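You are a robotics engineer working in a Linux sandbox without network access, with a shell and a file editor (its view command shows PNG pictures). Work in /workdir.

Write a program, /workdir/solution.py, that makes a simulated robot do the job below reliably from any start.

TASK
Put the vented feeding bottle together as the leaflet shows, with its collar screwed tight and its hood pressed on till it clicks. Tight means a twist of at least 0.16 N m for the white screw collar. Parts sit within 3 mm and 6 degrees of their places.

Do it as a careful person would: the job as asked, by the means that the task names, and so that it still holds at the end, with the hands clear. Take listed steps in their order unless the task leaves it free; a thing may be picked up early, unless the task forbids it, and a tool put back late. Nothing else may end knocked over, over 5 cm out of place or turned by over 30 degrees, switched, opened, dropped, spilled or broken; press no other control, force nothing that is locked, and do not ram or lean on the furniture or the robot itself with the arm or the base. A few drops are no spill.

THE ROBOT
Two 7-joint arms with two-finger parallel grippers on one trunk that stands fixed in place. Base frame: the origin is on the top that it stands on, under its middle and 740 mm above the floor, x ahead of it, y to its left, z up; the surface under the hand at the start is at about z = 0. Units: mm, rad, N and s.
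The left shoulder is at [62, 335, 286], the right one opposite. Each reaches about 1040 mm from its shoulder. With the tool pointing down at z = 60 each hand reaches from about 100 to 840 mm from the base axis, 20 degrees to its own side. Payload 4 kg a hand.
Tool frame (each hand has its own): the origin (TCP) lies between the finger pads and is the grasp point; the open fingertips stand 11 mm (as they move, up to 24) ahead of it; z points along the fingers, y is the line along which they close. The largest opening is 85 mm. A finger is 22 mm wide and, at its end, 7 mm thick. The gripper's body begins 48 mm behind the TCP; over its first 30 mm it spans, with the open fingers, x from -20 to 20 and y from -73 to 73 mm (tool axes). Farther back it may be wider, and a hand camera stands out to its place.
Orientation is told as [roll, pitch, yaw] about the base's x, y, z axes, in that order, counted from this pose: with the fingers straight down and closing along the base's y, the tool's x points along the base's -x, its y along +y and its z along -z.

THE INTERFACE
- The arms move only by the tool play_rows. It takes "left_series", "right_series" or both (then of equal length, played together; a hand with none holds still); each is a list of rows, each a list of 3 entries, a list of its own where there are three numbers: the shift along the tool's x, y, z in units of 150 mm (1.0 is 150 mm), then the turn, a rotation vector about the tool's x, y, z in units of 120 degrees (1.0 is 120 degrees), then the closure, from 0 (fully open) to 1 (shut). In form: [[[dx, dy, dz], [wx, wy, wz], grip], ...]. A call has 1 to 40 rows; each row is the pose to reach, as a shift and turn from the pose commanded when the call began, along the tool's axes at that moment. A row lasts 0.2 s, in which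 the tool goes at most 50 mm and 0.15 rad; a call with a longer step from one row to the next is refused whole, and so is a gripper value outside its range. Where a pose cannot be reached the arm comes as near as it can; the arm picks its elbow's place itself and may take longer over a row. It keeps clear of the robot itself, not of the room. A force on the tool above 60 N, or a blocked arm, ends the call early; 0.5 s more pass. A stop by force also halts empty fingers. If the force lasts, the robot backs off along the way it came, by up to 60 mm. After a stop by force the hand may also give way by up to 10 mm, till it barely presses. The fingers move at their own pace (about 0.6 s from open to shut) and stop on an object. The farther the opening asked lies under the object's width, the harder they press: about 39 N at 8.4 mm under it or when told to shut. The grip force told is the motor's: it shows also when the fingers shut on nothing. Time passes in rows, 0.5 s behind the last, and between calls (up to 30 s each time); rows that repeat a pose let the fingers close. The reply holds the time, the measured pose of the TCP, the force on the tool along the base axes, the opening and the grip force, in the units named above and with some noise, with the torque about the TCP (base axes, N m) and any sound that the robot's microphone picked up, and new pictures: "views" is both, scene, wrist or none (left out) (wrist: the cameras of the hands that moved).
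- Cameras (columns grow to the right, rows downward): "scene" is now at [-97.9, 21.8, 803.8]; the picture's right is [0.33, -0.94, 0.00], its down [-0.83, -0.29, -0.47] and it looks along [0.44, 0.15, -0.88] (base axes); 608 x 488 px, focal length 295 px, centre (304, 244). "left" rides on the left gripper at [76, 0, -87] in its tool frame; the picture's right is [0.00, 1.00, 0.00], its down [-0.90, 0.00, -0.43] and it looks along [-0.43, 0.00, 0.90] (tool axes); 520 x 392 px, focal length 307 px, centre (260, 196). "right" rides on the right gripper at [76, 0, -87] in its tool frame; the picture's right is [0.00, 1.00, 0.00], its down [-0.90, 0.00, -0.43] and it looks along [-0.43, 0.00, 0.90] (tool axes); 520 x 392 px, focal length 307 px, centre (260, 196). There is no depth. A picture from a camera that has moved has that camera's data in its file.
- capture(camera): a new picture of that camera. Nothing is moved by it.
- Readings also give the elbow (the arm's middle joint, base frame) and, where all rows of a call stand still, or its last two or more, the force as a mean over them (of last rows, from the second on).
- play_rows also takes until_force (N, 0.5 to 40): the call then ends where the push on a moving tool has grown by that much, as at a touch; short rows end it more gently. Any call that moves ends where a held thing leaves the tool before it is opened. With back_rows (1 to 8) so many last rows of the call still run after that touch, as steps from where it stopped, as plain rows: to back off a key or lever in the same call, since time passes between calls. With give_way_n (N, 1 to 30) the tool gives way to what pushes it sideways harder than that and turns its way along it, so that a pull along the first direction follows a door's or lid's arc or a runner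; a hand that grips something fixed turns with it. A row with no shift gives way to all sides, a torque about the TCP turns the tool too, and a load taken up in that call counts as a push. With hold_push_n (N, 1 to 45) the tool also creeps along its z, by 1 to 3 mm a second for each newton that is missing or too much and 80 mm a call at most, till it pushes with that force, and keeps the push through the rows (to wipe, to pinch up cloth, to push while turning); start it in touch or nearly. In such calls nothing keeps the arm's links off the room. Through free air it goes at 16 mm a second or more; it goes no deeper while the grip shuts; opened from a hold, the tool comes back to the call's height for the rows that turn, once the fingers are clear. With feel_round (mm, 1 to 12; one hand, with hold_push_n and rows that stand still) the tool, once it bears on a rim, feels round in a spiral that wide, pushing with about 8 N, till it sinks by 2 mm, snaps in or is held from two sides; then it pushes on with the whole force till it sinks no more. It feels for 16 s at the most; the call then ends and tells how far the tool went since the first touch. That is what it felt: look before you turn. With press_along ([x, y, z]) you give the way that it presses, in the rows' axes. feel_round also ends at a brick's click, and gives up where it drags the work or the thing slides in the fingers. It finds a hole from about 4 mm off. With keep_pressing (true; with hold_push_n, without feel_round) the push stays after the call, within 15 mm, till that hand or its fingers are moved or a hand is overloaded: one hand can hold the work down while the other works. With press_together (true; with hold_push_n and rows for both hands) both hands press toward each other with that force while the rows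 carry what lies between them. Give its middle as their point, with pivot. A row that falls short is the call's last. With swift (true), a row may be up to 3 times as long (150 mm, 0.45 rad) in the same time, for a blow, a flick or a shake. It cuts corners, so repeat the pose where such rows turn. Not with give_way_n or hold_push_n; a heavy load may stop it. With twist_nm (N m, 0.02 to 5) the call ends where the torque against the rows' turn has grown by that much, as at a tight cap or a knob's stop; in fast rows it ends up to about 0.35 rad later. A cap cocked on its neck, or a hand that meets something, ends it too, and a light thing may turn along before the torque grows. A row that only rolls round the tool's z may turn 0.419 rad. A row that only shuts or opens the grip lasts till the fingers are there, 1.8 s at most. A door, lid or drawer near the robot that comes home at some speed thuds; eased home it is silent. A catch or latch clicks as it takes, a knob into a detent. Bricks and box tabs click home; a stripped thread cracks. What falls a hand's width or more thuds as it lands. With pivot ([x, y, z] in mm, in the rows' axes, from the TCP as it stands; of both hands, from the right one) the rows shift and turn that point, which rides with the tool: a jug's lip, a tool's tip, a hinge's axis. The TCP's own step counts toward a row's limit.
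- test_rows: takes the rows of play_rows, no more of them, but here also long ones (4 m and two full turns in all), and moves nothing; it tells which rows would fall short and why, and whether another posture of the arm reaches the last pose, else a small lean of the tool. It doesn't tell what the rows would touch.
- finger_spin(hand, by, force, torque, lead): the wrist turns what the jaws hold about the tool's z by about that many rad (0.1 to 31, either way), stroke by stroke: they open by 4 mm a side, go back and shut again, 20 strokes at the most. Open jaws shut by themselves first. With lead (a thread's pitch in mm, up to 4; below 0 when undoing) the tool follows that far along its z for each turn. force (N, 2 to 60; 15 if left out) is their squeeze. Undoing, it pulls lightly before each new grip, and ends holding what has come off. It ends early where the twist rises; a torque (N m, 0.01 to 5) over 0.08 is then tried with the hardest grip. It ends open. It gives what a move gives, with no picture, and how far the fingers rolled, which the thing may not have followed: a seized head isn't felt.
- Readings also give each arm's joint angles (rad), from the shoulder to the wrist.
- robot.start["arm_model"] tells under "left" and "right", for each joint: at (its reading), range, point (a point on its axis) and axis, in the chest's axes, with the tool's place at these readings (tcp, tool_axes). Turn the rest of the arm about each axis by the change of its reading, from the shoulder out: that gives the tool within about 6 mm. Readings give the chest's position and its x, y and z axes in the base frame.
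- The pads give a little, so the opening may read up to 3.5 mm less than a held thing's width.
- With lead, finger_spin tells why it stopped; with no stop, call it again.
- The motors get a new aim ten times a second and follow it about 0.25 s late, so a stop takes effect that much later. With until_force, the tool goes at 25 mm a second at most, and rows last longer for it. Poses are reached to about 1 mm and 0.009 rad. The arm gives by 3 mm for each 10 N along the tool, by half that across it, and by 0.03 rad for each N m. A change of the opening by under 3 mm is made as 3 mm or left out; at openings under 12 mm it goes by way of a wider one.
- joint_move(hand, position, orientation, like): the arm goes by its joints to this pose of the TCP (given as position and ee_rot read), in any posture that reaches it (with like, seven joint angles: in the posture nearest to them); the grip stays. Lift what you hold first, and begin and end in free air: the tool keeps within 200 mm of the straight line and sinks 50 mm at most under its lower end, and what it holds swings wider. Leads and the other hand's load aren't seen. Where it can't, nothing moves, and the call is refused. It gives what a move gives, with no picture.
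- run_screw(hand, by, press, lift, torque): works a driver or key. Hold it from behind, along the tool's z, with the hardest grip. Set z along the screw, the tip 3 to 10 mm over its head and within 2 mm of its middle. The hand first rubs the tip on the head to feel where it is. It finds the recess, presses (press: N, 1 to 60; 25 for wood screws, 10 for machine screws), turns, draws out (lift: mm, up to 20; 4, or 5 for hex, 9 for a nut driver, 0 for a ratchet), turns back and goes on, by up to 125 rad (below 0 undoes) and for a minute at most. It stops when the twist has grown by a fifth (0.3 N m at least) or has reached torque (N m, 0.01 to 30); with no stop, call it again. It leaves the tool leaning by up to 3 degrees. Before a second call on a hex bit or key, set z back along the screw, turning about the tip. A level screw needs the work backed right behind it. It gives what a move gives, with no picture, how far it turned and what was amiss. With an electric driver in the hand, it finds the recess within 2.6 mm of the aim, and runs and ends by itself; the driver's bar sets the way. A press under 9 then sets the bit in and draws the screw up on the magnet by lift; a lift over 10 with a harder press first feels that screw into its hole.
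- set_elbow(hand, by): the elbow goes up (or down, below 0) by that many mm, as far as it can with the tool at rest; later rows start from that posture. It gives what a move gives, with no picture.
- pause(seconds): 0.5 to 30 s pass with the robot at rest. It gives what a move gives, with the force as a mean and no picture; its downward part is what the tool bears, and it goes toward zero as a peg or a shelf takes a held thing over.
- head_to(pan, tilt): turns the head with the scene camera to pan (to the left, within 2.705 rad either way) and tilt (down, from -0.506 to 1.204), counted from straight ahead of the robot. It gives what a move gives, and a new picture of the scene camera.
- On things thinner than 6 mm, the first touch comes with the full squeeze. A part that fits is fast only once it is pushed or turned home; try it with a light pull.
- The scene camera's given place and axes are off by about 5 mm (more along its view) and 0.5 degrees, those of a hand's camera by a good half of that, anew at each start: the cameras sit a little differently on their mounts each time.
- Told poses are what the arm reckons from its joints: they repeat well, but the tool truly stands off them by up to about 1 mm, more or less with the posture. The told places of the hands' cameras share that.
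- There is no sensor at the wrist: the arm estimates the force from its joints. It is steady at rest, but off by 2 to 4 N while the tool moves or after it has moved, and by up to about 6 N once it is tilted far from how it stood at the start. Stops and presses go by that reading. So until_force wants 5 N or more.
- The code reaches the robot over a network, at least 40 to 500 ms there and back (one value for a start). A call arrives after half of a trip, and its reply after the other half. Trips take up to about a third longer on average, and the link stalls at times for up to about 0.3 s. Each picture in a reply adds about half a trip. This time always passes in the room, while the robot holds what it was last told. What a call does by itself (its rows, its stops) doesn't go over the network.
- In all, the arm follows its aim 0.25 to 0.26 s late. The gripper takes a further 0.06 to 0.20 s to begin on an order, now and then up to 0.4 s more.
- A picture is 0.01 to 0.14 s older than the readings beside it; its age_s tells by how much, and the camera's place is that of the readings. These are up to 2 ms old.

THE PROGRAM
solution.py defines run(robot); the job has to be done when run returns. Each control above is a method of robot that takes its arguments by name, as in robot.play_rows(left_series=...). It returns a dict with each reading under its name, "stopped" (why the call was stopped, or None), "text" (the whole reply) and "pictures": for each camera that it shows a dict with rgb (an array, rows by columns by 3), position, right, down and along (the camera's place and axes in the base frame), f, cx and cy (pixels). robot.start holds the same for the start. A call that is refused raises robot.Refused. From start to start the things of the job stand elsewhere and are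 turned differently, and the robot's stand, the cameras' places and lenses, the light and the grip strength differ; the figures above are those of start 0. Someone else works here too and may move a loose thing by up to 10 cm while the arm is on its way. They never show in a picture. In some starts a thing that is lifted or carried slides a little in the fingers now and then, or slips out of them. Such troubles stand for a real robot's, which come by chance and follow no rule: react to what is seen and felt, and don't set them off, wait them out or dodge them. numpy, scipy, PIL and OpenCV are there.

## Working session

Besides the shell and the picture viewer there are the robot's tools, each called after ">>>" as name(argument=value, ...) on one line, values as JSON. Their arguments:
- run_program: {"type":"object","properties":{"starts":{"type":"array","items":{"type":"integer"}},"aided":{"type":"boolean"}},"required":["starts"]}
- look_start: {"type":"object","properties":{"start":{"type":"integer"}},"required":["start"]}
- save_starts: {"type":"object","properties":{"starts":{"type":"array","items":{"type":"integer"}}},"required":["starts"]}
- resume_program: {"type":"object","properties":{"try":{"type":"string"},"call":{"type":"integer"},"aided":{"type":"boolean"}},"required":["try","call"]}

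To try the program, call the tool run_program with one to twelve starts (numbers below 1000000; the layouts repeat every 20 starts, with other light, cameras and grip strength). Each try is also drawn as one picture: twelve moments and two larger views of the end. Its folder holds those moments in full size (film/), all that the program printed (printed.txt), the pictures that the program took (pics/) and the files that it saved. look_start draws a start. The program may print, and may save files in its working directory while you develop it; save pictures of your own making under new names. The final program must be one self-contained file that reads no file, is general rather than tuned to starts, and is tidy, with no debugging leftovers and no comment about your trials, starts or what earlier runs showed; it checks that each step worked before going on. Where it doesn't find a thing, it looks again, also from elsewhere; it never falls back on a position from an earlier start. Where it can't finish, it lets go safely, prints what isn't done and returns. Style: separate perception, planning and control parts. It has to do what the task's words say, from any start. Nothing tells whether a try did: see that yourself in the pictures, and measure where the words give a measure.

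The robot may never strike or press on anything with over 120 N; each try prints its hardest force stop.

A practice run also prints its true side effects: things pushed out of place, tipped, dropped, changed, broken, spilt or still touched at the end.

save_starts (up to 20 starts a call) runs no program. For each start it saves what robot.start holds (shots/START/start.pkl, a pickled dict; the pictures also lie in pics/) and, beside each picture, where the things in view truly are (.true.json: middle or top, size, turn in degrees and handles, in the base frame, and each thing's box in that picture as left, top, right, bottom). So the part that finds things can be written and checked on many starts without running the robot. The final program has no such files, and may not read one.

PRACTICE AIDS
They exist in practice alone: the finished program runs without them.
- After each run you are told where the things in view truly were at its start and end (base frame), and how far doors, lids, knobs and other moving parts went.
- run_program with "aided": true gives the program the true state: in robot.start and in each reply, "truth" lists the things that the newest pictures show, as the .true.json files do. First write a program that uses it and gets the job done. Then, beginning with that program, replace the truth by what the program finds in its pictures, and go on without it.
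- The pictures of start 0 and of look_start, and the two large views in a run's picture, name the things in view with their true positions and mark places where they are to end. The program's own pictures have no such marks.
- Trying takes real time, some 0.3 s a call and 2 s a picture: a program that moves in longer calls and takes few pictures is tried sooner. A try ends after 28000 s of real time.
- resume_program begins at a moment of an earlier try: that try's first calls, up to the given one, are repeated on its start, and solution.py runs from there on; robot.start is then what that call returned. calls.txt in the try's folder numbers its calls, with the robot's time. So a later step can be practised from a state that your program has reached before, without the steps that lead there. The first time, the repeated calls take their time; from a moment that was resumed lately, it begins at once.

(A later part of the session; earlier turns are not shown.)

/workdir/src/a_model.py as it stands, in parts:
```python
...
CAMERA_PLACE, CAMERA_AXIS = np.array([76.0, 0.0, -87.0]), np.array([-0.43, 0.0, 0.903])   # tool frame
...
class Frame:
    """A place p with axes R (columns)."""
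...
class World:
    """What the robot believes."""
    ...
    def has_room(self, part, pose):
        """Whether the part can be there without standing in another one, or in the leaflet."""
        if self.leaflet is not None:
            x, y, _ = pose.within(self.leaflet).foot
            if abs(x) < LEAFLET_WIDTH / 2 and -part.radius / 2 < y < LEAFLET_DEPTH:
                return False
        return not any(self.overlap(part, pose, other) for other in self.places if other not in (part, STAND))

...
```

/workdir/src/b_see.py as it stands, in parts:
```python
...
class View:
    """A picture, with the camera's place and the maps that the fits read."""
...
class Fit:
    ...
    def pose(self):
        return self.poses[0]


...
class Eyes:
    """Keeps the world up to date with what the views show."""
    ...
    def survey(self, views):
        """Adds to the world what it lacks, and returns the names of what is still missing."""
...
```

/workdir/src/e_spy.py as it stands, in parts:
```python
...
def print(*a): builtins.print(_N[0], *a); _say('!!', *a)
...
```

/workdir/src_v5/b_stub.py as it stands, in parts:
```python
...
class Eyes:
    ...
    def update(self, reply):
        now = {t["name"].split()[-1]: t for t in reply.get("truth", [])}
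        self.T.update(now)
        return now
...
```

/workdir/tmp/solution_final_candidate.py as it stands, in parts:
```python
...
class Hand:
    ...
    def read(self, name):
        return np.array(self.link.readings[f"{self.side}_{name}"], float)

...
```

```bash
cd /workdir && export OMP_NUM_THREADS=1 OPENBLAS_NUM_THREADS=1 && cat > tools/resurvey.py <<'EOF'
import sys,glob,json,time,numpy as np
from PIL import Image
src=sys.argv[2] if len(sys.argv)>2 else '/workdir/src'
exec(open(src+'/a_model.py').read()+open(src+'/b_see.py').read())
def load(f):
    j=json.load(open(f[:-4]+'.json')); j['rgb']=np.asarray(Image.open(f).convert('RGB'))
    Rc=np.array([j[k] for k in('right','down','along')]).T
    M=np.array([[0,1,0],[-0.903,0,-0.43],[-0.43,0,0.903]]).T
    R=Rotation.from_matrix(Rc@M.T).as_matrix()
    fr=Frame(np.array(j['position'])-R@CAMERA_PLACE,R)
    return View(j,'left' if 'left' in f.split('/')[-1] else 'right',fr,85.0)
if __name__=='__main__':
    d=sys.argv[1]
    fs=[f for f in sorted(glob.glob(d+'/pics/*.png')) if '/000_' not in f][:14]
    V=[load(f) for f in fs]
    w=World(); e=Eyes(w)
    old=e.outstanding
    def spy(thing,fits):
        r=old(thing,fits)
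        print(thing.name,'->',r and np.round(r.pose.foot))
        for f in fits: print('     ',np.round(f.pose.foot),'score %.2f sights %.2f w %.2f'%(f.score,f.sights,f.weight),f.coloured,w.has_room(thing,f.pose))
        return r
    e.outstanding=spy
    for n in (6,14):
        print(e.survey(V[:n]), w.leaflet and (w.leaflet.p, np.degrees(np.arctan2(w.leaflet.R[1,0],w.leaflet.R[0,0]))))
EOF
python3 tools/resurvey.py runs/063_start63
```

```text
vent plug -> [224. 110.   4.]
      [224. 110.   4.] score 0.36 sights 5.20 w 0.30 True True
      [761.  68.   4.] score 0.24 sights 1.49 w 0.14 True True
      [281.  85.   4.] score 0.13 sights 5.00 w 0.11 False True
      [279. 154.   4.] score 0.13 sights 4.08 w 0.11 False True
      [229.   4.   4.] score 0.11 sights 6.00 w 0.09 False True
      [178. 156.   4.] score 0.08 sights 4.93 w 0.07 False True
teat -> [ 207. -106.    4.]
      [ 207. -106.    4.] score 0.53 sights 5.32 w 0.45 True True
      [ 220. -174.    4.] score 0.31 sights 4.19 w 0.25 False True
      [ 280. -102.    4.] score 0.17 sights 5.00 w 0.15 False True
      [ 452. -170.    4.] score 0.17 sights 5.00 w 0.14 True True
      [233.   3.   4.] score 0.15 sights 6.00 w 0.13 False True
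      [ 457. -188.    4.] score 0.15 sights 5.00 w 0.13 False True
vent tube -> [237. 184.   4.]
      [237. 184.   4.] score 0.50 sights 3.84 w 0.39 True True
      [241. -81.   4.] score 0.14 sights 5.06 w 0.11 False True
      [256.  89.   4.] score 0.13 sights 5.00 w 0.11 False True
      [222.   4.   4.] score 0.12 sights 6.00 w 0.10 False True
      [ 196. -247.    4.] score 0.12 sights 3.00 w 0.09 True True
      [ 279. -198.    4.] score 0.10 sights 4.00 w 0.08 False True
hood -> [ 177. -238.    4.]
      [ 177. -238.    4.] score 0.45 sights 3.52 w 0.35 True True
      [ 227. -179.    4.] score 0.48 sights 4.13 w 0.39 False True
      [ 218. -100.    4.] score 0.25 sights 5.01 w 0.21 False False
      [225. 103.   4.] score 0.22 sights 5.00 w 0.18 False False
      [ 277. -109.    4.] score 0.17 sights 4.73 w 0.14 False True
      [240. 157.   4.] score 0.07 sights 3.53 w 0.05 True False
screw collar -> [ 223. -179.    4.]
      [ 223. -179.    4.] score 0.55 sights 4.12 w 0.45 True True
      [ 217. -103.    4.] score 0.24 sights 4.83 w 0.20 True False
      [228. 108.   4.] score 0.25 sights 4.82 w 0.20 True False
      [ 176. -238.    4.] score 0.28 sights 2.33 w 0.19 True False
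      [ 275. -110.    4.] score 0.16 sights 4.76 w 0.13 True True
      [ 453. -158.    4.] score 0.15 sights 4.88 w 0.13 True True
bottle -> [221.   5.   0.]
      [221.   5.   0.] score 0.45 sights 6.00 w 0.39 True True
      [  86. -333.    0.] score 0.50 sights 1.78 w 0.32 True True
      [242. 184.   0.] score 0.31 sights 3.73 w 0.25 True False
      [ 227. -188.    0.] score 0.29 sights 3.38 w 0.22 True False
      [275. 141.   0.] score 0.29 sights 4.16 w 0.23 True True
      [  60. -262.    0.] score 0.27 sights 2.65 w 0.19 True True
[] (array([413.22056093,  -7.57367942,   0.        ]), np.float64(-86.31533158597769))
[] (array([414.01143822,  -7.58057292,   0.        ]), np.float64(-84.8263362939237))
```

```bash
cd /workdir && cat src/c_plan.py
```

```text
# ======================================================================================
# Planning: arm postures, room round the arms, and the choice of arm and grasp
# ======================================================================================

TRAVEL_HEIGHT = 360.0       # of the TCP, for moves by the joints: above all on the table
MEETING_HEIGHT = 420.0      # where a part goes from hand to hand
HOVER = 60.0                # a last look is taken this far back from a grasp
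FAR_HOVER = 140.0
CARRY_GAP = 22.0            # a carried part passes this far above the bottle
PRESS_OPENING = 14.0
SWINGS = (0, 20, -20, 40, -40, 60, -60, 90, -90, 120, -120, 150, -150)     # degrees, of a load about its axis


def hand_spheres(opening):
    """Spheres (x, y, z, radius) that cover a hand and its wrist, in the tool frame."""
    half, tip = opening / 2, tip_reach(opening)
    side = [(x, half + 4.5 + flare, z, 5.0) for x in (-7, 0, 7)
            for z, flare in ((tip - 5, 0), (tip - 15, 1), (tip - 25, 3), (tip - 34, 5))]
    side += [(0, half + 14, -28, 15), (0, half + 16, -48, 17), (0, 52, -70, 22),
             (0, 42, -92, 22), (62, 25, -152, 28)]
    middle = [(0, 0, -72, 24), (0, 0, -112, 40), (0, 0, -155, 44), (0, 0, -205, 46),
              (0, 0, -255, 48), (80, 0, -98, 18), (55, 0, -105, 15), (-42, 0, -100, 18)]
    return np.array(side + [(x, -y, z, r) for x, y, z, r in side] + middle, float)


class ArmModel:
    """A shoulder-elbow-wrist arm, taken with its elbow up."""

    def __init__(self, start, side):
        model = start["arm_model"][side]
        chest = np.array(start["chest axes"]).T
        points = np.array(model["point"] + [model["tcp"]]) @ chest.T + start["chest position"]
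        axes = unit(np.array(model["axis"]) @ chest.T)
        for i, reading in enumerate(model["at"]):      # stretch the arm straight up
            back = turn(-reading * axes[i])
            points[i + 1:] = (points[i + 1:] - points[i]) @ back.T + points[i]
            axes[i + 1:] = axes[i + 1:] @ back.T
        self.side = side
        self.outward = 1.0 if side == "left" else -1.0
        self.shoulder = np.array([*points[0, :2], points[1, 2]])
        self.upper, self.fore, self.hand = np.diff(points[[1, 3, 5, 7], 2])
        self.signs = np.sign(axes[np.arange(7), [2, 1, 2, 1, 2, 1, 2]])
        self.limits = np.array(model["range"])

    def frame(self, joints):
        q = np.asarray(joints) * self.signs
        upper = Rotation.from_euler("ZYZ", q[:3]).as_matrix()
        fore = upper @ turn([0.0, q[3], 0.0])
        hand = fore @ Rotation.from_euler("ZYZ", q[4:]).as_matrix()
        p = self.shoulder + self.upper * upper[:, 2] + self.fore * fore[:, 2] + self.hand * hand[:, 2]
        return Frame(p, hand * [-1, -1, 1])

    def postures(self, places, axes):
        """Joint angles, elbows, wrists and the ease (1 is plenty, below 0 fails) of poses."""
        wrists = places - self.hand * axes[:, :, 2]
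        span = wrists - self.shoulder
        length = np.linalg.norm(span, axis=1)
        a, b = self.upper, self.fore
        bend = np.arccos(np.clip((length ** 2 - a * a - b * b) / (2 * a * b), -1, 1))
        pan = np.arctan2(span[:, 1], span[:, 0])
        pitch = np.arccos(span[:, 2] / length) - np.arctan2(b * np.sin(bend), a + b * np.cos(bend))
        elbows = self.shoulder + a * np.c_[np.sin(pitch) * np.cos(pan), np.sin(pitch) * np.sin(pan), np.cos(pitch)]
        fore = Rotation.from_euler("ZY", np.c_[pan, pitch + bend]).as_matrix()
        m = fore.transpose(0, 2, 1) @ (axes * [-1, -1, 1])
        joints = np.c_[pan, pitch, 0 * pan, bend, np.arctan2(m[:, 1, 2], m[:, 0, 2]),
                       np.arccos(np.clip(m[:, 2, 2], -1, 1)), np.arctan2(m[:, 2, 1], -m[:, 2, 0])]
        if abs(joints[0, 4]) > np.pi / 2 + 0.3:         # the same pose with the wrist bent back
            joints[:, 5] *= -1
            joints[:, [4, 6]] -= np.pi * np.sign(joints[:, [4, 6]])
        joints *= self.signs
        spare = np.minimum(joints - self.limits[:, 0], self.limits[:, 1] - joints)
        ease = (spare / [0.6, 0.3, 0.3, 0.25, 0.8, 0.2, 0.9]).min(axis=1)
        ease = np.minimum(ease, (a + b - 6 - length) / 30)
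        ease = np.minimum(ease, 0.4 + 2 * np.abs(joints[:, 5]))
        if len(joints) > 1 and np.abs(np.diff(joints, axis=0)).max() > 1.0:
            ease[:] = -1.0
        return joints, elbows, wrists, ease

    def joints(self, frame):
        return self.postures(frame.p[None], frame.R[None])[0][0]

    def spheres(self, frames, opening):
        """Spheres over the hand and links at all those frames, and the ease of the worst."""
        places, axes = np.array([f.p for f in frames]), np.array([f.R for f in frames])
        _, elbows, wrists, ease = self.postures(places, axes)
        local = hand_spheres(opening)
        hand = places[:, None] + np.einsum("nij,kj->nki", axes, local[:, :3])
        share = np.linspace(0, 1, 6)[None, :, None]
        links = np.concatenate([wrists[:, None] + share * (elbows - wrists)[:, None],
                                elbows[:, None] + 0.45 * share * (self.shoulder - elbows)[:, None]], axis=1)
        radii = np.r_[local[:, 3], np.full(links.shape[1], 56.0)]
        centres = np.concatenate([hand, links], axis=1)
        return np.c_[centres.reshape(-1, 3), np.tile(radii, len(frames))], float(ease.min())

    def aloft(self, frame):
        """The frame raised to the travel height, and drawn in as far as the reach needs."""
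        high = frame.at_height(max(TRAVEL_HEIGHT, frame.p[2]))
        span = high.p - self.hand * high.R[:, 2] - self.shoulder
        level = np.hypot(*span[:2])
        wanted = np.clip(level, 170.0, np.sqrt(max(675.0 ** 2 - span[2] ** 2, 200.0 ** 2)))
        return high.shifted(unit(span * [1, 1, 0]) * (wanted - level))

    def parked(self):
        out = heading(self.outward * 1.5)
        return Frame(self.shoulder * [1, 1, 0] + 215 * out + 440 * UP, tool_axes(self.outward * np.pi))


def along(*corners, step=45.0):
    """Frames along the straight path through those corners."""
    frames = [corners[0]]
    for a, b in zip(corners, corners[1:]):
        distance, angle = a.gap(b)
        count = int(max(distance / step, angle / 0.3)) + 1
        frames += [a.toward(b, k / count) if angle > 1e-3 else a.shifted((b.p - a.p) * k / count)
                   for k in range(1, count + 1)]
    return frames


class Obstacles:
    """Everything an arm must keep off. Room is a distance over the distance wished for."""

    def __init__(self, world, arms, without=()):
        self.leaflet = world.leaflet
        self.spheres = np.zeros((0, 4))
        mast = unit(np.array([-100.0, 0.0, 670.0]))
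        self.posts = [(Pose(np.zeros(3)), 130.0, 55.0, 25.0), (Pose(np.array([55.0, 0, 85])), 50.0, 45.0, 25.0),
                      (Pose(130 * UP, mast), 800.0, 35.0, 60.0)]
        self.posts += [(Pose(arm.shoulder * [1, 1, 0]), 330.0, 55.0, 25.0) for arm in arms.values()]
        for part, pose in world.places.items():
            if part not in without:
                height = world.stack_top() if part is BOTTLE else part.height
                self.posts.append((pose, height, part.radius, 25.0 if part in (BOTTLE, TUBE) else 12.0))

    def with_arm(self, arm, frame, opening):
        self.spheres = arm.spheres([frame], opening)[0]
        self.spheres = self.spheres[self.spheres[:, 3] > 10]
        return self

    def rooms(self, spheres):
        centres, radii = spheres[:, :3], spheres[:, 3]
        rooms = [((centres[:, 2] - radii) / np.where(radii > 10, 18.0, 0.1)).min()]
        for pose, length, radius, wish in self.posts:
            offset = centres - pose.foot
            height = offset @ pose.axis
            beside = np.sqrt(np.maximum((offset ** 2).sum(axis=1) - height ** 2, 0)) - radius
            beyond = np.abs(height - length / 2) - length / 2
            gap = np.hypot(np.maximum(beside, 0), np.maximum(beyond, 0)) + np.minimum(np.maximum(beside, beyond), 0)
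            rooms.append((gap - radii).min() / wish)
        if self.leaflet is not None:
            x, y, z = ((centres - self.leaflet.p) @ self.leaflet.R).T
            front = unit(np.array([-LEAFLET_HEIGHT, LEAFLET_LEAN]))
            back = unit(np.array([LEAFLET_HEIGHT, LEAFLET_DEPTH - LEAFLET_LEAN]))
            off = np.max([front[0] * y + front[1] * z, back[0] * (y - LEAFLET_DEPTH) + back[1] * z,
                          z - LEAFLET_HEIGHT], axis=0)
            aside = np.abs(x) - LEAFLET_WIDTH / 2
            gap = np.where((off > 0) & (aside > 0), np.hypot(off, aside), np.maximum(off, aside))
            rooms.append((gap - radii).min() / 55.0)
        if len(self.spheres):
            big = spheres[radii > 10]
            gap = np.linalg.norm(big[:, None, :3] - self.spheres[:, :3], axis=2) - big[:, 3:] - self.spheres[:, 3]
            rooms.append((gap / np.where((big[:, 3:] > 50) | (self.spheres[:, 3] > 50), 70.0, 12.0)).min() + 0.5)
        return rooms


@dataclass(frozen=True, eq=False)
class Grasp:
    side: str
    frame: Frame
    handle: Part            # what the fingers take
    merit: float = 0.0


def merit_of(rooms):
    """Near 1 where all rooms are ample; the tightest one counts most."""
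    return float(1 - np.sum(np.exp(-2.2 * np.array(rooms))) * 1.5)


def seat_frame(hold, seat, axes):
    """The tool frame, turned as near to axes as may be, that puts a held part at its seat."""
    axes = turn_onto(axes @ hold.axis, seat.axis) @ axes
    return Frame(seat.foot - axes @ hold.foot, axes)


def grasp_frame(part, pose, axes):
    """The tool frame, with about those axes, whose pads take the part squarely at its gripping height."""
    if pose.is_upside_down:
        pose = Pose(pose.at(part.height), -pose.axis)
    jaws = axes[:, 1]
    axes = turn_onto(jaws, unit(jaws - (jaws @ pose.axis) * pose.axis)) @ axes
    slant = angle_between(-axes[:, 2], pose.axis)
    middle = pose.at(part.tips + 6 * abs(np.cos(slant)) + 5 * np.sin(slant) + 6 * np.sin(slant) ** 3)
    if part is FLANGE:      # the corners of the fingertips stay off the floor
        middle[2] = max(middle[2], SHAPES[PLUG].lowest(pose) + 2 - 6 * axes[2, 2] + 11 * abs(axes[2, 0]))
    return Frame(middle - (tip_reach(part.width) - 6) * axes[:, 2], axes)


class Planner:
    def __init__(self, start, world):
        self.world = world
        self.arms = {side: ArmModel(start, side) for side in SIDES}

    def obstacles(self, side, without=(), holder=None):
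        """What that arm has to keep off while the other one is parked, or is at the holder's grasp."""
        other = self.arms[SIDES[side == "left"]]
        frame, opening = (holder.frame, BOTTLE.width) if holder else (other.parked(), FULL_OPENING)
        return Obstacles(self.world, self.arms, without).with_arm(other, frame, opening)

    def rooms(self, side, frames, opening, obstacles):
        spheres, ease = self.arms[side].spheres(frames, opening)
        return [ease] if ease <= 0 else [ease] + obstacles.rooms(spheres)

    def carrying(self, part, hold, frame):
        """The frame at the height where the held part clears the bottle."""
        return frame.shifted(UP * (self.world.stack_top() + CARRY_GAP - hold.carried_by(frame).foot[2]))

    def beside(self, frame):
        """The frame shifted on its level till the camera sees the top of the bottle, past a held part."""
        eye, ray = frame.p + frame.R @ CAMERA_PLACE, frame.R @ [-0.16, 0.0, 1.0]
        offset = self.world.places[BOTTLE].at(self.world.stack_top()) - eye
        return frame.shifted(offset - ray * offset[2] / ray[2])

    def carry_rooms(self, side, part, hold, start, down, obstacles):
        """The rooms on the way of a held part from start to its seat, and of the hand from there on."""
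        arm, opening = self.arms[side], part.opening
        over = self.carrying(part, hold, down)
        rooms = self.rooms(side, along(start, self.carrying(part, hold, start), self.beside(over), over), opening, obstacles[0])
        return rooms + self.rooms(side, along(down, over, arm.aloft(over)), opening, obstacles[1])

    def in_sight(self, part, frame):
        """Whether the hand's camera has a free view of the part from there."""
        eye, aim = frame.p + frame.R @ CAMERA_PLACE, self.world.places[part].at(part.tips)
        return not any(SHAPES[other].hides(pose, aim + 10 * np.eye(3), eye).any() for other, pose in self.world.others(part))

    def grasps(self, part, handle, leans, shunned):
        """The ways to put the fingers round a loose part; their merit counts the slant and earlier bad luck."""
        pose, yaws, rolls = self.world.places[part], np.radians(np.arange(0, 360, 12)), [0.0]
        if pose.lies and not pose.is_upside_down:
            yaws, rolls = np.arctan2(pose.axis[1], pose.axis[0]) + np.array([0.0, np.pi]), [0.0, 0.25, -0.25, 0.5, -0.5]
        for lean, yaw, roll in itertools.product(np.radians(leans), yaws, rolls):
            frame = grasp_frame(handle, pose, turn(roll * pose.axis) @ tool_axes(yaw, lean))
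            misses = sum(abs(frame.R[:, 1] @ other.frame.R[:, 1]) > 0.92 for other in shunned)
            for side in SIDES:
                repeats = sum(side == other.side and frame.gap(other.frame)[1] < 0.2 for other in shunned)
                yield Grasp(side, frame, handle, -1.2 * abs(lean) * (not pose.lies) - abs(roll) - 0.15 * (misses + repeats ** 3))

    def approach_rooms(self, grasp, obstacles):
        far = grasp.frame.backed(FAR_HOVER)
        path = along(self.arms[grasp.side].aloft(far), far, grasp.frame)
        return self.rooms(grasp.side, path, grasp.handle.opening, obstacles)

    def pick(self, part, favoured, shunned):
        """The best grasp from which a part can be carried straight to its seat, or None."""
        world, best = self.world, None
        pose = world.places[part]
        if not pose.stands and part is not TUBE:
            return None
        obstacles = {side: [self.obstacles(side, [part] + [BOTTLE] * world.on_bottle(part)), self.obstacles(side, [part, BOTTLE])]
                     for side in SIDES}
        handle = NIPPLE if part is TEAT and not world.on_bottle(part) else part
        for grasp in self.grasps(part, handle, [0, 12, -12, 24, -24] + [36, -36, -48] * pose.lies, shunned):
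            side, frame, merit = grasp.side, grasp.frame, grasp.merit - 0.12 * (grasp.side != favoured)
            if best and best.merit > 1 + merit:
                continue
            rooms, hold = self.approach_rooms(grasp, obstacles[side][0]), pose.within(frame)
            if min(rooms) > 0:
                merit -= 0.5 * (not self.in_sight(part, frame)) + 0.3 * angle_between(-UP, hold.axis) * pose.lies
                onward, down = self.setting(side, part, hold, frame, SWINGS if pose.lies else [0], obstacles[side])
                merit += merit_of(rooms) + onward - 1
                if down and (not best or merit > best.merit):
                    best = replace(grasp, merit=merit)
        return best

    def setting(self, side, part, hold, start, swings=SWINGS, obstacles=None):
        """The merit and the frame at which a hand that is now at start best sets its load on the bottle."""
        best, obstacles = (-np.inf, None), obstacles or [self.obstacles(side, [BOTTLE])] * 2
        for swing in np.radians(swings):
            down = seat_frame(hold, self.world.seat_of(part), turn(UP * swing) @ start.R)
            rooms = self.carry_rooms(side, part, hold, start, down, obstacles)
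            if min(rooms) > 0 and merit_of(rooms) - 0.4 * abs(swing) > best[0]:
                best = merit_of(rooms) - 0.4 * abs(swing), down
        return best

    def open_spots(self, part):
        """The roomiest places on the table, between the things known to stand on it, and the part's own place."""
        world, obstacles = self.world, Obstacles(self.world, self.arms)
        homes = np.array([pose.foot for pose in world.homes.values()])
        known = np.vstack([homes, world.leaflet.p + LEAFLET_DEPTH * world.leaflet.R[:, 1]] + [arm.shoulder for arm in self.arms.values()])
        grid = [spot for spot in grid_over(known.min(axis=0)[:2], known.max(axis=0)[:2], 30.0)
                if np.linalg.norm(homes - spot, axis=1).min() > 125]        # clear of the trays
        grid.sort(key=lambda spot: -min(obstacles.rooms(np.r_[spot[:2], 60.0, 1.0][None])))
        return apart(grid, 130.0, 4) + [world.homes[part].foot] * (part is not TUBE)

    def landing(self, part, grasp, hold, lean, spots):
        """The merit and the frame at which the hand of that grasp, with that lean, best sets its load on one of the spots."""
        best, arm, obstacles = (-np.inf, None), self.arms[grasp.side], self.obstacles(grasp.side, [part])
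        for spot, yaw in itertools.product(spots, np.radians(np.arange(0, 360, 20))):
            axes = tool_axes(yaw, lean)
            down = Frame(resting(part, axes @ hold.axis, 0.0).foot + spot - axes @ hold.foot, axes)
            away = down.backed(FAR_HOVER)
            for frames in ([down], along(arm.aloft(down), down, away, arm.aloft(away))):
                rooms = self.rooms(grasp.side, frames, grasp.handle.opening, obstacles)
                if min(rooms) <= 0 or merit_of(rooms) <= best[0]:
                    break
            else:
                best = merit_of(rooms), down
        return best

    def free_grasps(self, part, handle, leans, shunned):
        """The grasps on a fallen part that there is room for, the best first."""
        obstacles, free = {side: self.obstacles(side, [part]) for side in SIDES}, []
        for grasp in self.grasps(part, handle, leans, shunned):
            rooms = self.approach_rooms(grasp, obstacles[grasp.side])
            if min(rooms) > 0:
                free.append(replace(grasp, merit=grasp.merit + merit_of(rooms)))
        return sorted(free, key=lambda grasp: -grasp.merit)

    def righting(self, part, shunned):
        """A grasp on a fallen part, and a frame that sets it down in the open and as upright as may be; or None."""
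        options, best, spots, tried = [], (-np.inf, None), self.open_spots(part), set()
        for grasp in self.free_grasps(part, FLANGE if part is PLUG else part, range(-60, 49, 12), shunned):
            hold = self.world.places[part].within(grasp.frame)
            upright = np.arctan2(-hold.axis[0], -hold.axis[2])      # the lean at which the part would be so
            for lean in {np.clip(upright, -limit, min(limit, 0.75)) for limit in np.radians([30, 45, 60, 75])}:
                topples = np.interp(abs(upright - lean), [0, 0.5, 0.8, 0.9], [0, 0.2, 0.8, 3.5])
                options.append((grasp.merit - topples - 0.2 * lean ** 2, grasp, hold, lean))
        for merit, grasp, hold, lean in sorted(options, key=lambda option: -option[0]):
            kind = grasp.side, round(lean, 1), round(hold.axis[0], 1)
            if merit > best[0] and kind not in tried and len(tried) < 30:
                tried.add(kind)
                onward, down = self.landing(part, grasp, hold, lean, spots)
                if down and merit + onward - 1 > best[0]:
                    best = merit + onward - 1, (grasp, down)
        return best[1]

    def meetings(self, part, grasp):
        """The ways, best first, in which the hand of that grasp can offer the part's top to the other one."""
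        hold, other = self.world.places[part].within(grasp.frame), SIDES[grasp.side == "left"]
        obstacles, found = {side: self.obstacles(side) for side in SIDES}, []
        for x, skew, roll in itertools.product((350.0, 480.0), (-0.4, 0.0, 0.4), np.radians(np.arange(0, 360, 45))):
            yaw = self.arms[other].outward * np.pi / 2 + skew
            pose = Pose(np.array([x, 0.0, MEETING_HEIGHT]), heading(yaw))
            offer = seat_frame(hold, pose, turn(roll * pose.axis) @ tool_axes(yaw, np.pi / 2))
            rooms = self.rooms(grasp.side, along(offer, offer.backed(FAR_HOVER)), FULL_OPENING, obstacles[grasp.side])
            for jaws in np.outer([1, -1], np.cross(pose.axis, offer.R[:, 1])):
                frame = grasp_frame(part, pose, np.c_[np.cross(pose.axis, jaws), jaws, -pose.axis])
                both = rooms + self.rooms(other, along(frame.backed(FAR_HOVER), frame), FULL_OPENING, obstacles[other])
                if min(both) > 0:
                    found.append((offer, Grasp(other, frame, part, merit_of(both)), pose.within(frame)))
        return sorted(found, key=lambda meeting: -meeting[1].merit)

    def turning_over(self, part, shunned):
        """For a part that stands on its head: a grasp, the frame at which it is offered to the other hand,
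        that hand's grasp, and the frame that sets it down; or None."""
        spots = self.open_spots(part)
        for grasp in self.free_grasps(part, FLANGE if part is PLUG else part, range(-36, 37, 12), shunned)[:6]:
            for offer, taking, hold in self.meetings(part, grasp)[:1]:
                _, down = self.landing(part, taking, hold, 0.0, spots)
                if down:
                    return grasp, offer, taking, down
        return None

    def screwing(self):
        """The grasps of the hand that holds the bottle and of the one that turns the collar."""
        bottle, collar = self.world.places[BOTTLE], self.world.seat_of(COLLAR)
        best = None
        for side in SIDES:
            top = self.arms[SIDES[side == "left"]]
            to_bottle = bottle.foot - top.shoulder
            facing = np.arctan2(to_bottle[1], to_bottle[0]) + np.pi
            turning = grasp_frame(COLLAR, collar, tool_axes(facing))
            sweep = [grasp_frame(COLLAR, collar, tool_axes(facing + a)) for a in np.linspace(1.5, -1.5, 9)]
            sweep = along(top.aloft(turning), turning, sweep[0]) + sweep
            around = self.obstacles(side, [BOTTLE])
            for yaw in np.radians(np.arange(0, 360, 7.5)):
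                frame = Frame(bottle.at(BOTTLE.tips) - 5 * heading(yaw), tool_axes(yaw, np.radians(60)))
                holder = Grasp(side, frame, BOTTLE)
                rooms = self.rooms(side, along(*self.holder_path(holder)), FULL_OPENING, around)
                if min(rooms) > 0:
                    rooms += self.rooms(top.side, sweep, 70.0, self.obstacles(top.side, [BOTTLE], holder))
                if min(rooms) > 0 and (best is None or merit_of(rooms) > best[1].merit):
                    best = holder, Grasp(top.side, turning, COLLAR, merit_of(rooms))
        return best

    def pressing(self, favoured, top, start):
        """The grasp at which the nearly shut fingertips stand on the top of the hood."""
        best = None
        for side, arm in self.arms.items():
            obstacles = self.obstacles(side, [BOTTLE])
            for axes in [start.R] + [tool_axes(yaw) for yaw in np.radians(np.arange(0, 360, 15))]:
                frame = Frame(top - tip_reach(PRESS_OPENING) * axes[:, 2], axes)
                rooms = self.rooms(side, along(arm.aloft(frame), frame), FULL_OPENING, obstacles)
                merit = merit_of(rooms) - 0.3 * (side != favoured) - 0.2 * (axes is not start.R)
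                if min(rooms) > 0 and angle_between(-axes[:, 2], UP) < 0.45 and (best is None or merit > best.merit):
                    best = Grasp(side, frame, HOOD, merit)
        return best

    def holder_path(self, holder):
        back = -unit(holder.frame.R[:, 2] * [1, 1, 0])
        near = holder.frame.shifted(55 * back + 18 * UP)
        above = holder.frame.shifted(75 * back + 120 * UP)
        return self.arms[holder.side].aloft(above), above, near, holder.frame

    def lookouts(self, side, further=False):
        """Frames from which that hand's camera overlooks the table."""
        out = self.arms[side].outward
        spots = ((270, 200, 90), (540, 200, 90), (330, -40, 115))
        if further:
            spots = ((420, 330, 110), (520, 40, 65), (330, 90, 180), (250, 0, 20))
        return [self.arms[side].aloft(Frame(np.array([x, out * y, 410.0]), tool_axes(-out * np.radians(yaw))))
                for x, y, yaw in spots]

    def viewpoints(self, side, target):
        """Up to three frames from which that hand's camera sees the target, each from another side."""
        arm, frames = self.arms[side], []
        to_target = target - arm.shoulder
        for yaw in np.arctan2(to_target[1], to_target[0]) + np.array([1.2, np.pi, -1.2, 2.2, -2.2, 0.7, -0.7]):
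            frame = arm.aloft(Frame(target - 90 * heading(yaw), tool_axes(yaw)))
            sight = unit(frame.R.T @ (target - frame.p) - CAMERA_PLACE)
            if angle_between(sight, CAMERA_AXIS) < 0.5 and arm.spheres([frame], FULL_OPENING)[1] > 0.1:
                frames.append(frame)
        return frames[:3]

    def swivels(self, side, frame, holder=None):
        """Frames turned about the tool's z, as far apart as there is room for."""
        obstacles, angles = self.obstacles(side, holder=holder), [0.0, 0.0]
        for end, sign in enumerate((-1, 1)):
            for angle in sign * np.arange(0.25, 1.8, 0.25):
                turned = Frame(frame.p, frame.R @ turn(UP * angle))
                if min(self.rooms(side, along(frame, turned), FULL_OPENING, obstacles)) < 0.45:
                    break
                angles[end] = angle
        low = max(angles[0], min(-1.0, angles[1] - 2.0))
        return [Frame(frame.p, frame.R @ turn(UP * a)) for a in (low, min(angles[1], low + 2.0)) if a]
```

```bash
cd /workdir && sed -n 170,600p src/d_control.py; ls runs | wc -l; ls -d runs/*/pics | wc -l
```

```text
        picture = self.link.call("capture", camera=self.side)["pictures"][self.side]
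        return View(picture, self.side, self.frame, self.opening)


class Job:
    def __init__(self, robot):
        self.link = Link(robot)
        self.world = World()
        self.eyes = Eyes(self.world)
        self.planner = Planner(robot.start, self.world)
        self.hands = {side: Hand(self.link, self.planner.arms[side]) for side in SIDES}
        self.working = self.hands["left"]
        self.shunned = []       # grasps at which the present step went wrong
        self.jammed = False
        self.screwed = 0.0      # how far the collar has been turned
        self.clicks_before = 0

    def use(self, side):
        """Parks the other hand and returns this one."""
        self.hands[SIDES[side == "left"]].park()
        self.working = self.hands[side]
        return self.working

    def sides(self):
        return sorted(SIDES, key=lambda side: side != self.working.side)

    # ---- looking ----

    def views_from(self, side, frames):
        for frame in frames:
            try:
                self.use(side).swing_to(frame)
            except Setback as setback:
                print(f"A look is left out: {setback}.")
            else:
                yield self.working.look()

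    def survey(self):
        for hand in self.hands.values():
            hand.rise()
        views = []
        for further in (False, True):
            for side in self.sides():
                views += self.views_from(side, self.planner.lookouts(side, further))
            missing = self.eyes.survey(views)
            if not missing:
                return
        raise Failure("not found: " + ", ".join(missing))

    def searching(self, place, thorough):
        """Yields ever more views, and how far round the place they are to be searched."""
        views = []
        if not thorough:
            if angle_between(-self.working.frame.R[:, 2], UP) < 0.6:
                views.append(self.working.look())
                yield views, 130
            for side in self.sides():
                for view in self.views_from(side, self.planner.viewpoints(side, place)):
                    views.append(view)
                    yield views, 200
        for further in (False, True):
            for side in self.sides():
                views += self.views_from(side, self.planner.lookouts(side, further))
            yield views, 1000

    def find(self, thing, place, thorough=False):
        """Looks for a thing near a place, then from round it, then all over the table."""
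        world, eyes = self.world, self.eyes
        if thing is not BOTTLE:
            eyes.lose(thing)
        at_bottle = thing is not BOTTLE and np.hypot(*(place - world.places[BOTTLE].foot)[:2]) < 90
        for views, reach in self.searching(place, thorough):
            if eyes.locate(thing, views, place, reach) or at_bottle and eyes.locate_on_top(thing, views, reach):
                return
        raise Failure(f"the {thing.name} is not to be found")

    def measure(self, hand, thing):
        if not self.eyes.measure(thing, hand.look()):
            raise Setback(f"the {thing.name} is not where it was")

    def close_in(self, hand, thing, grasp, holder=None):
        """Brings the open fingers round the top part of a thing, measuring it from ever nearer."""
        def goal():
            return grasp_frame(grasp.handle, self.world.members(thing)[0][1], grasp.frame.R)

        start = goal().backed(HOVER + 20 if holder else FAR_HOVER)
        hand.travel(start)
        hand.grip(FULL_OPENING)
        calibrated = self.eyes.begin(thing, hand.side)
        self.measure(hand, thing)
        if not calibrated:
            for frame in self.planner.swivels(hand.side, start, holder):
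                hand.move(frame)
                self.measure(hand, thing)
            hand.move(start)
        hand.move(goal().backed(HOVER))
        self.measure(hand, thing)
        hand.asked = grasp.handle.opening
        hand.settle(goal().backed(35))
        if hand.feel(goal(), 7.0) and hand.frame.gap(goal())[0] > 2.5:
            raise Setback(f"the fingers touched something on their way to the {thing.name}")
        self.measure(hand, thing)
        distance = hand.frame.gap(goal())[0]
        if distance > 7:
            raise Setback(f"the {thing.name} has been moved")
        self.eyes.end(thing, hand.side)
        if distance > 1.2:
            hand.settle(goal())

    # ---- fitting a part ----

    def seize(self, part, grasp):
        hand = self.use(grasp.side)
        self.shunned.append(grasp)
        self.close_in(hand, part, grasp)
        if not hand.take_hold(grasp.handle):
            raise Setback(f"the fingers didn't get hold of the {part.name}")
        self.shunned.pop()
        return hand

    def lift_fallen(self, part, grasp):
        hand = self.seize(part, grasp)
        origin = self.world.places.pop(part)
        hand.load = Load(part, grasp.handle, origin, origin.within(hand.frame), np.zeros(3))
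        hand.move(hand.frame.backed(30).shifted(UP * 30), stride=25.0)
        return hand

    def set_down(self, hand, down):
        """Sets the load on the table at that frame, and looks how it stands there."""
        hand.travel(down.shifted(UP * 25))
        hand.feel(down.shifted(-10 * UP))
        part, hand.load = hand.load.part, None
        hand.withdraw()
        self.find(part, down.p)

    def stand_up(self, part):
        """Takes a part that has fallen over or into a tight spot, and sets it down where it is easier to take."""
        plan = self.planner.righting(part, self.shunned)
        if plan is None:
            raise Setback(f"no hand can take the {part.name}")
        grasp, down = plan
        self.set_down(self.lift_fallen(part, grasp), down)

    def turn_over(self, part):
        """Passes a part that stands on its head from hand to hand, and sets it down the right way up."""
        plan = self.planner.turning_over(part, self.shunned)
        if plan is None:
            return self.stand_up(part)
        grasp, offer, taking, down = plan
        giver, taker = self.lift_fallen(part, grasp), self.hands[taking.side]
        giver.swing_to(offer.backed(30))
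        giver.settle(offer)
        if not giver.holds(grasp.handle):
            giver.drop_load()
        taker.swing_to(taking.frame.backed(FAR_HOVER))
        taker.asked = part.opening
        taker.settle(taking.frame.backed(40))
        taker.feel(taking.frame, 7.0)
        if not taker.take_hold(part):
            taker.grip(FULL_OPENING)
            taker.move(taking.frame.backed(FAR_HOVER))
            taker.park()
            raise Setback(f"the {part.name} didn't pass from hand to hand")
        held = giver.load.pose.carried_by(giver.frame).within(taker.frame)
        giver.load, taker.load, self.working = None, Load(part, part, self.world.homes[part], held, np.zeros(3)), taker
        giver.grip(FULL_OPENING)
        giver.move(offer.backed(FAR_HOVER))
        giver.park()
        self.set_down(taker, down)

    def take(self, part):
        for _ in range(4):
            grasp = self.planner.pick(part, self.working.side, self.shunned)
            if grasp:
                break
            if self.world.places[part].is_upside_down:
                self.turn_over(part)
            else:
                self.stand_up(part)
        else:
            raise Setback(f"the {part.name} doesn't come to stand")
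        hand = self.seize(part, grasp)
        hand.load = self.eyes.take_up(part, grasp.handle, hand.look())
        if not hand.load:
            raise Setback(f"the {part.name} isn't seen in the fingers")
        del self.world.places[part]
        return hand

    def check_load(self, hand):
        """Looks how the load sits in the fingers now, and returns the view."""
        view = hand.look()
        if not self.eyes.follow(hand.load, view) and not hand.holds(hand.load.handle):
            hand.drop_load()
        return view

    def aim(self, hand):
        """Carries the load up to the bottle, looks at both, and returns the tool's axes for seating it."""
        load = hand.load
        hand.move(self.planner.carrying(load.part, load.pose, hand.frame), stride=25.0)
        for _ in range(3):
            expected = self.world.places[BOTTLE].foot
            _, down = self.planner.setting(hand.side, load.part, load.pose, hand.frame)
            if down is None:
                raise Setback(f"the {hand.side} hand can't bring the {load.part.name} to the bottle")
            views, over = [], self.planner.carrying(load.part, load.pose, down)
            for height in (0, 90):
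                hand.move(self.planner.beside(over.shifted(UP * height)), stride=25.0)
                views.append(self.check_load(hand))
                if self.eyes.locate(BOTTLE, views[-1:], expected, 130, [(load.part, load.pose.carried_by(hand.frame))]):
                    break
            else:
                raise Setback("the bottle is not where it was")
            if len(views) == 1 and np.linalg.norm(self.world.places[BOTTLE].foot - expected) < 15:
                return down.R
        raise Setback("the bottle doesn't stay in its place")

    def seating(self, hand, axes):
        return seat_frame(hand.load.pose, self.world.seat_of(hand.load.part), axes)

    def lower(self, hand, axes):
        """Brings the load down to a little above its seat."""
        load = hand.load
        over = self.planner.carrying(load.part, load.pose, self.seating(hand, axes))
        gap = UP * min(over.p[2] - self.seating(hand, axes).p[2], 45.0 if load.part is TUBE else 30.0)
        hand.move(over, stride=25.0)
        hand.move(self.seating(hand, axes).shifted(gap))
        self.check_load(hand)
        hand.settle(self.seating(hand, axes).shifted(gap))

    def push_home(self, hand):
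        """Sets the load on its seat and pushes on it. Tells whether it went down far enough."""
        part, goal = hand.load.part, self.seating(hand, hand.frame.R)
        touched = hand.feel(goal.shifted(-7 * UP))
        for force in (part.push / 2, part.push):
            if touched and force and (hand.frame.p[2] > goal.p[2] + part.ride + 1.0 or part is PLUG and force < part.push):
                hand.press(force)
        return hand.frame.p[2] < goal.p[2] + part.ride + part.leeway and (touched or hand.load.handle is TEAT)

    def set_on(self, hand):
        for _ in range(3):
            self.lower(hand, self.aim(hand))
            if self.push_home(hand):
                return
        raise Setback(f"the {hand.load.part.name} doesn't go on")

    def ease_teat_down(self, hand):
        """Free of the pinch the teat slips over the plug's boss; the loose fingers push it down by its flange."""
        seated = grasp_frame(TEAT, self.world.seat_of(TEAT), hand.frame.R)
        hand.move(hand.frame.shifted(UP * 2.5))
        hand.grip(TEAT.width + 2)
        hand.feel(seated.shifted(-8 * UP))
        if hand.frame.p[2] > seated.p[2]:
            hand.feel(seated.shifted(-12 * UP), 20.0)

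    def let_go(self, hand):
        part, hand.load = hand.load.part, None
        if part is TEAT:
            self.ease_teat_down(hand)
        hand.grip(part.opening)
        hand.move(hand.frame.shifted(UP * 65))
        hand.grip(FULL_OPENING)

    def is_seated(self, part):
        """Looks whether the part sits on the bottle as it should."""
        hand, views = self.working, []
        for rise in (0, 40):
            if rise:
                hand.move(self.planner.beside(hand.frame.shifted(UP * rise)))
            views.append(hand.look())
            pose = self.eyes.inspect(part, views)
            if pose and self.world.at_seat(part, pose, 3.0 if part is TEAT else 8.0, part.leeway + 1.0):
                return True
        return False

    def fit_part(self, part):
        hand = self.take(part)
        if not (self.world.at_seat(part, hand.load.origin, 2.0, 10.0) and self.push_home(hand)):
            self.set_on(hand)
        self.let_go(hand)
        if not self.is_seated(part):
            raise Setback(f"the {part.name} doesn't sit right")
        self.world.fitted.append(part)

    # ---- screwing and clicking ----

    def hold_bottle(self, holder):
        hand = self.use(holder.side)
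        aloft, above, near, frame = self.planner.holder_path(holder)
        hand.swing_to(aloft)
        hand.grip(FULL_OPENING)
        hand.move(above, stride=42.0)
        hand.way_out = [above]
        if self.eyes.has_moved(hand.look()):
            raise Setback("the bottle has been moved")
        hand.settle(near)
        hand.way_out.append(near)
        if hand.feel(frame, 7.0) and hand.frame.gap(frame)[0] > 12:
            raise Setback("the fingers touched something on their way to the bottle")
        if not hand.take_hold(BOTTLE):
            raise Setback("the fingers didn't get hold of the bottle")

    def spin(self, hand, by):
        """Turns the collar, and tells whether the twist rose to what is asked."""
        reply = self.link.call("finger_spin", hand=hand.side, by=by, force=15.0, torque=TIGHT_TWIST,
                               lead=np.sign(by) * THREAD_PITCH)
        hand.asked = hand.opening
        self.screwed += reply["fingers rolled"]
        return "rose to the torque" in reply["text"]

    def tighten(self):
        world, plan = self.world, self.planner.screwing()
        if plan is None:
            raise Failure("the hands can't reach the bottle and its collar together")
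        holder, turner = plan
        self.hold_bottle(holder)
        hand = self.working = self.hands[turner.side]
        self.close_in(hand, BOTTLE, turner, holder)
        if self.jammed:
            self.spin(hand, -7.0)
        if not any(self.spin(hand, 14.0) for _ in range(3)):
            raise Setback("the collar doesn't get tight")
        world.tight = True
        hand.withdraw()
        self.jammed = not (self.is_seated(COLLAR) or abs(self.screwed / (2 * np.pi) * THREAD_PITCH - THREAD_TRAVEL) < 0.5)
        if self.jammed:
            world.tight = False
            raise Setback("the collar got tight before it was down")
        self.withdraw()

    def click_hood(self):
        hand = self.working
        top = self.world.seat_of(HOOD).at(HOOD.height)
        grasp = self.planner.pressing(hand.side, top, hand.frame)
        if grasp is None:
            raise Setback("no hand can press on the hood")
        hand = self.use(grasp.side)
        hand.travel(grasp.frame.backed(45))
        self.eyes.begin(BOTTLE, hand.side)
        self.measure(hand, BOTTLE)
        frame = grasp.frame.shifted(self.world.seat_of(HOOD).at(HOOD.height) - top)
        hand.asked = PRESS_OPENING
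        hand.settle(frame.shifted(UP * 20))
        hand.grip(PRESS_OPENING)
        hand.feel(frame.shifted(-4 * UP))
        if self.link.clicks == self.clicks_before:
            hand.press(40.0)
        if self.link.clicks == self.clicks_before:
            hand.play([STILL] * 15, hold_push_n=45.0, press_along=list(hand.frame.R.T @ -UP))
        hand.move(frame.shifted(UP * 45))
        hand.grip(FULL_OPENING)
        if self.link.clicks == self.clicks_before or not self.is_seated(HOOD):
            raise Setback("the hood hasn't clicked home")
        self.world.clicked = True

    # ---- the whole job ----

    def put_back(self, hand):
        """Sets the load down where it was taken from."""
        load = hand.load
        down = seat_frame(load.pose, load.origin, hand.frame.R)
        lifted = self.planner.carrying(load.part, load.pose, hand.frame)
        hand.move(lifted if hand.frame.p[2] < TRAVEL_HEIGHT else hand.arm.aloft(down), stride=25.0)
        hand.move(self.planner.carrying(load.part, load.pose, down), stride=25.0)
        hand.settle(down.shifted(UP * (STAND.height + 10 if load.part is TUBE else 15)))
        hand.feel(down.shifted(-5 * UP))
        hand.load = None
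        self.world.places[load.part] = load.origin

    def withdraw(self):
        """Frees both hands and takes them off the things: the one on top first."""
        if self.working.load:
            self.put_back(self.working)
        self.working.withdraw()
        for hand in self.hands.values():
            if hand.way_out and hand is not self.working:
                self.use(hand.side).withdraw()

    def recover(self, part, thorough):
        """After a setback: frees the hands, and finds out where things are now."""
        world, last = self.world, self.working.frame.p
        try:
            self.withdraw()
        except Setback:
            self.withdraw()
        if part not in world.fitted:
            self.find(part, world.places[part].at(part.tips) if part in world.places else last, thorough)
        if part in world.fitted or not world.on_bottle(part):
            self.find(BOTTLE, world.places[BOTTLE].foot, thorough)

    def persist(self, part, step, *arguments):
        """Does a step that has to do with the part, again and again if need be."""
        self.shunned = []
        for attempt in range(ATTEMPTS):
            try:
                return step(*arguments)
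            except Setback as setback:
                print(f"Another attempt is needed: {setback}.")
                self.recover(part, thorough=attempt % 3 == 2)
        raise Failure(f"{ATTEMPTS} attempts at the {part.name} went wrong")

    def assemble(self):
        self.survey()
        for part in ORDER:
            self.clicks_before = self.link.clicks
            self.persist(part, self.fit_part, part)
            if part is COLLAR:
                self.persist(part, self.tighten)
        self.persist(HOOD, self.click_hood)

    def finish(self):
        """Lets go of everything and takes the hands clear."""
        for _ in range(2):
            try:
                self.withdraw()
                return self.working.rise()
            except Setback as setback:
                print(f"While the hands were taken clear, {setback}.")


def run(robot):
    job = Job(robot)
    try:
        job.assemble()
    except (Failure, Setback) as trouble:
        print(f"Stopped, because {trouble}. Not done: {'; '.join(job.world.left_to_do())}.")
    else:
        print("The bottle is put together: the collar is tight and the hood has clicked.")
    job.finish()
183
182
```

```bash
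cd /workdir && export OMP_NUM_THREADS=1 OPENBLAS_NUM_THREADS=1 && cp -r src src_v6 && cat > tools/margins.py <<'EOF'
import sys,glob,json,time,pickle,os,numpy as np
sys.path.insert(0,'/workdir/tools')
from PIL import Image
exec(open('/workdir/src_v6/a_model.py').read()+open('/workdir/src_v6/b_see.py').read())
def load(f):
    j=json.load(open(f[:-4]+'.json')); j['rgb']=np.asarray(Image.open(f).convert('RGB'))
    Rc=np.array([j[k] for k in('right','down','along')]).T
    M=np.array([[0,1,0],[-0.903,0,-0.43],[-0.43,0,0.903]]).T
    R=Rotation.from_matrix(Rc@M.T).as_matrix()
    fr=Frame(np.array(j['position'])-R@CAMERA_PLACE,R)
    return View(j,'left' if 'left' in f.split('/')[-1] else 'right',fr,85.0)
seen={}
for d in sorted(glob.glob('/workdir/runs/*_start*')):
    fs=[f for f in sorted(glob.glob(d+'/pics/*.png')) if '/000_' not in f and 'scene' not in f][:6]
    if len(fs)<6: continue
    if all(json.load(open(f[:-4]+'.json'))['position'][2]>420 for f in fs): seen[int(d.split('start')[-1])]=fs
k=int(sys.argv[1]); out={}
for s in sorted(seen)[k::2]:
    t=time.time()
    V=[load(f) for f in seen[s]]
    w=World(); e=Eyes(w); old=e.outstanding; rec=[]
    def spy(thing,fits):
        r=old(thing,fits)
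        rec.append((thing.name,r and r.pose.foot,[(f.pose.foot,f.score,f.sights,f.weight,f.coloured,w.has_room(thing,f.pose)) for f in fits]))
        return r
    e.outstanding=spy
    m=e.survey(V); out[s]=(m,rec,seen[s])
    print(s,m,round(time.time()-t),flush=True)
pickle.dump(out,open('/workdir/tmp/margins%d.pkl'%k,'wb'))
EOF
(python3 tools/margins.py 0 > tmp/mg0.txt &  python3 tools/margins.py 1 > tmp/mg1.txt; wait); paste tmp/mg0.txt tmp/mg1.txt
```

```text
0 [] 11	1 [] 11
2 [] 12	3 [] 11
4 [] 12	5 [] 12
6 [] 11	7 [] 11
8 [] 12	9 [] 11
10 [] 11	11 [] 12
12 [] 12	13 [] 11
14 [] 11	15 [] 10
17 [] 10	18 [] 11
19 [] 11	20 [] 11
21 [] 11	22 [] 11
23 [] 12	24 [] 12
25 [] 12	26 [] 11
27 [] 11	28 [] 11
29 [] 11	30 [] 12
31 [] 11	32 [] 12
33 [] 11	36 [] 11
37 [] 11	38 [] 11
40 [] 11	41 [] 11
42 [] 12	43 [] 12
44 [] 12	45 [] 12
46 [] 11	47 [] 11
48 [] 12	49 [] 11
50 [] 11	51 [] 12
52 [] 12	53 [] 11
54 [] 12	55 [] 11
56 [] 11	57 [] 10
58 [] 11	59 [] 11
60 [] 11	61 [] 11
62 [] 11	63 [] 12
64 [] 11	65 [] 12
66 [] 11	67 [] 11
68 [] 12	69 [] 11
70 [] 11	71 [] 12
72 [] 11	85 [] 11
```

```bash
cd /workdir && cat > tools/margins2.py <<'EOF'
import pickle,numpy as np
out={}
for k in (0,1): out.update(pickle.load(open('/workdir/tmp/margins%d.pkl'%k,'rb')))
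by={}
for s,(m,rec,fs) in out.items():
    for name,foot,fits in rec:
        if foot is None: print('none',s,name); continue
        ok=[f for f in fits if f[4] and f[5]]
        best=max(f[3] for f in ok)
        riv=max([f for f in ok if np.linalg.norm(f[0]-foot)>35],key=lambda f:f[3],default=None)
        by.setdefault(name,[]).append((s,best,riv[3] if riv else 0.01,riv and np.round(riv[0][:2]),np.round(foot[:2])))
for name,L in by.items():
    print(name,'weights: median %.2f'%np.median([l[1] for l in L]),[(l[0],round(l[1],2)) for l in sorted(L,key=lambda l:l[1])[:7]])
    for l in sorted(L,key=lambda l:l[1]/l[2])[:(12 if name=='bottle' else 4)]: print('     ',l[0],'%.2f / %.2f = %.2f'%(l[1],l[2],l[1]/l[2]),l[3],'true',l[4])
EOF
python3 tools/margins2.py
```

```text
vent plug weights: median 0.48 [(63, np.float64(0.3)), (19, np.float64(0.33)), (48, np.float64(0.33)), (24, np.float64(0.37)), (9, np.float64(0.39)), (66, np.float64(0.4)), (0, np.float64(0.41))]
      57 0.46 / 0.22 = 2.08 [680. 425.] true [ 411. -119.]
      63 0.30 / 0.14 = 2.13 [761.  68.] true [224. 110.]
      17 0.46 / 0.20 = 2.28 [666. 410.] true [ 412. -120.]
      37 0.45 / 0.19 = 2.37 [672. 423.] true [ 414. -121.]
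teat weights: median 0.57 [(48, np.float64(0.36)), (37, np.float64(0.41)), (12, np.float64(0.42)), (47, np.float64(0.43)), (7, np.float64(0.43)), (24, np.float64(0.44)), (63, np.float64(0.45))]
      70 0.47 / 0.17 = 2.79 [ 619. -544.] true [253. -90.]
      30 0.48 / 0.16 = 2.93 [ 623. -523.] true [254. -94.]
      19 0.46 / 0.15 = 3.10 [513.  15.] true [273.  -1.]
      63 0.45 / 0.14 = 3.12 [ 452. -170.] true [ 207. -106.]
vent tube weights: median 0.48 [(19, np.float64(0.29)), (59, np.float64(0.32)), (24, np.float64(0.34)), (85, np.float64(0.37)), (48, np.float64(0.38)), (0, np.float64(0.39)), (63, np.float64(0.39))]
      3 0.49 / 0.13 = 3.77 [ 197. -247.] true [239. 183.]
      63 0.39 / 0.09 = 4.49 [ 196. -247.] true [237. 184.]
      43 0.52 / 0.11 = 4.87 [ 196. -244.] true [239. 183.]
      23 0.57 / 0.12 = 4.94 [ 198. -247.] true [241. 180.]
hood weights: median 0.55 [(37, np.float64(0.34)), (17, np.float64(0.34)), (63, np.float64(0.35)), (55, np.float64(0.36)), (12, np.float64(0.36)), (71, np.float64(0.37)), (48, np.float64(0.38))]
      4 0.53 / 0.39 = 1.36 [220. 419.] true [ 237. -117.]
      45 0.46 / 0.32 = 1.44 [170. 425.] true [ 251. -130.]
      0 0.58 / 0.38 = 1.55 [245. 426.] true [ 212. -112.]
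      25 0.64 / 0.41 = 1.55 [164. 430.] true [ 248. -124.]
screw collar weights: median 0.50 [(37, np.float64(0.35)), (17, np.float64(0.36)), (67, np.float64(0.38)), (57, np.float64(0.39)), (47, np.float64(0.39)), (48, np.float64(0.39)), (58, np.float64(0.4))]
      60 0.49 / 0.20 = 2.45 [243. 420.] true [274. -75.]
      3 0.49 / 0.20 = 2.45 [222.   4.] true [ 223. -180.]
      47 0.39 / 0.15 = 2.60 [674.  90.] true [601. -88.]
      19 0.45 / 0.17 = 2.60 [501.  15.] true [303. -75.]
bottle weights: median 0.48 [(24, np.float64(0.32)), (48, np.float64(0.33)), (4, np.float64(0.33)), (70, np.float64(0.36)), (33, np.float64(0.36)), (63, np.float64(0.39)), (61, np.float64(0.39))]
      63 0.39 / 0.32 = 1.22 [  86. -333.] true [221.   5.]
      10 0.45 / 0.31 = 1.44 [ 75. 326.] true [241.  11.]
      48 0.33 / 0.22 = 1.46 [ 84. 329.] true [228.  62.]
      12 0.48 / 0.33 = 1.48 [  81. -321.] true [231.  43.]
      45 0.42 / 0.28 = 1.51 [249. 259.] true [131. 130.]
      24 0.32 / 0.21 = 1.53 [303. 260.] true [221. 128.]
      72 0.49 / 0.32 = 1.53 [ 81. 332.] true [232.  40.]
      54 0.52 / 0.33 = 1.56 [  80. -326.] true [213.  69.]
      56 0.48 / 0.31 = 1.57 [ 75. 330.] true [218.  40.]
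      30 0.46 / 0.29 = 1.60 [ 89. 314.] true [244.   8.]
      32 0.52 / 0.32 = 1.62 [ 88. 324.] true [233.  38.]
      4 0.33 / 0.20 = 1.62 [306. 258.] true [221. 123.]
```

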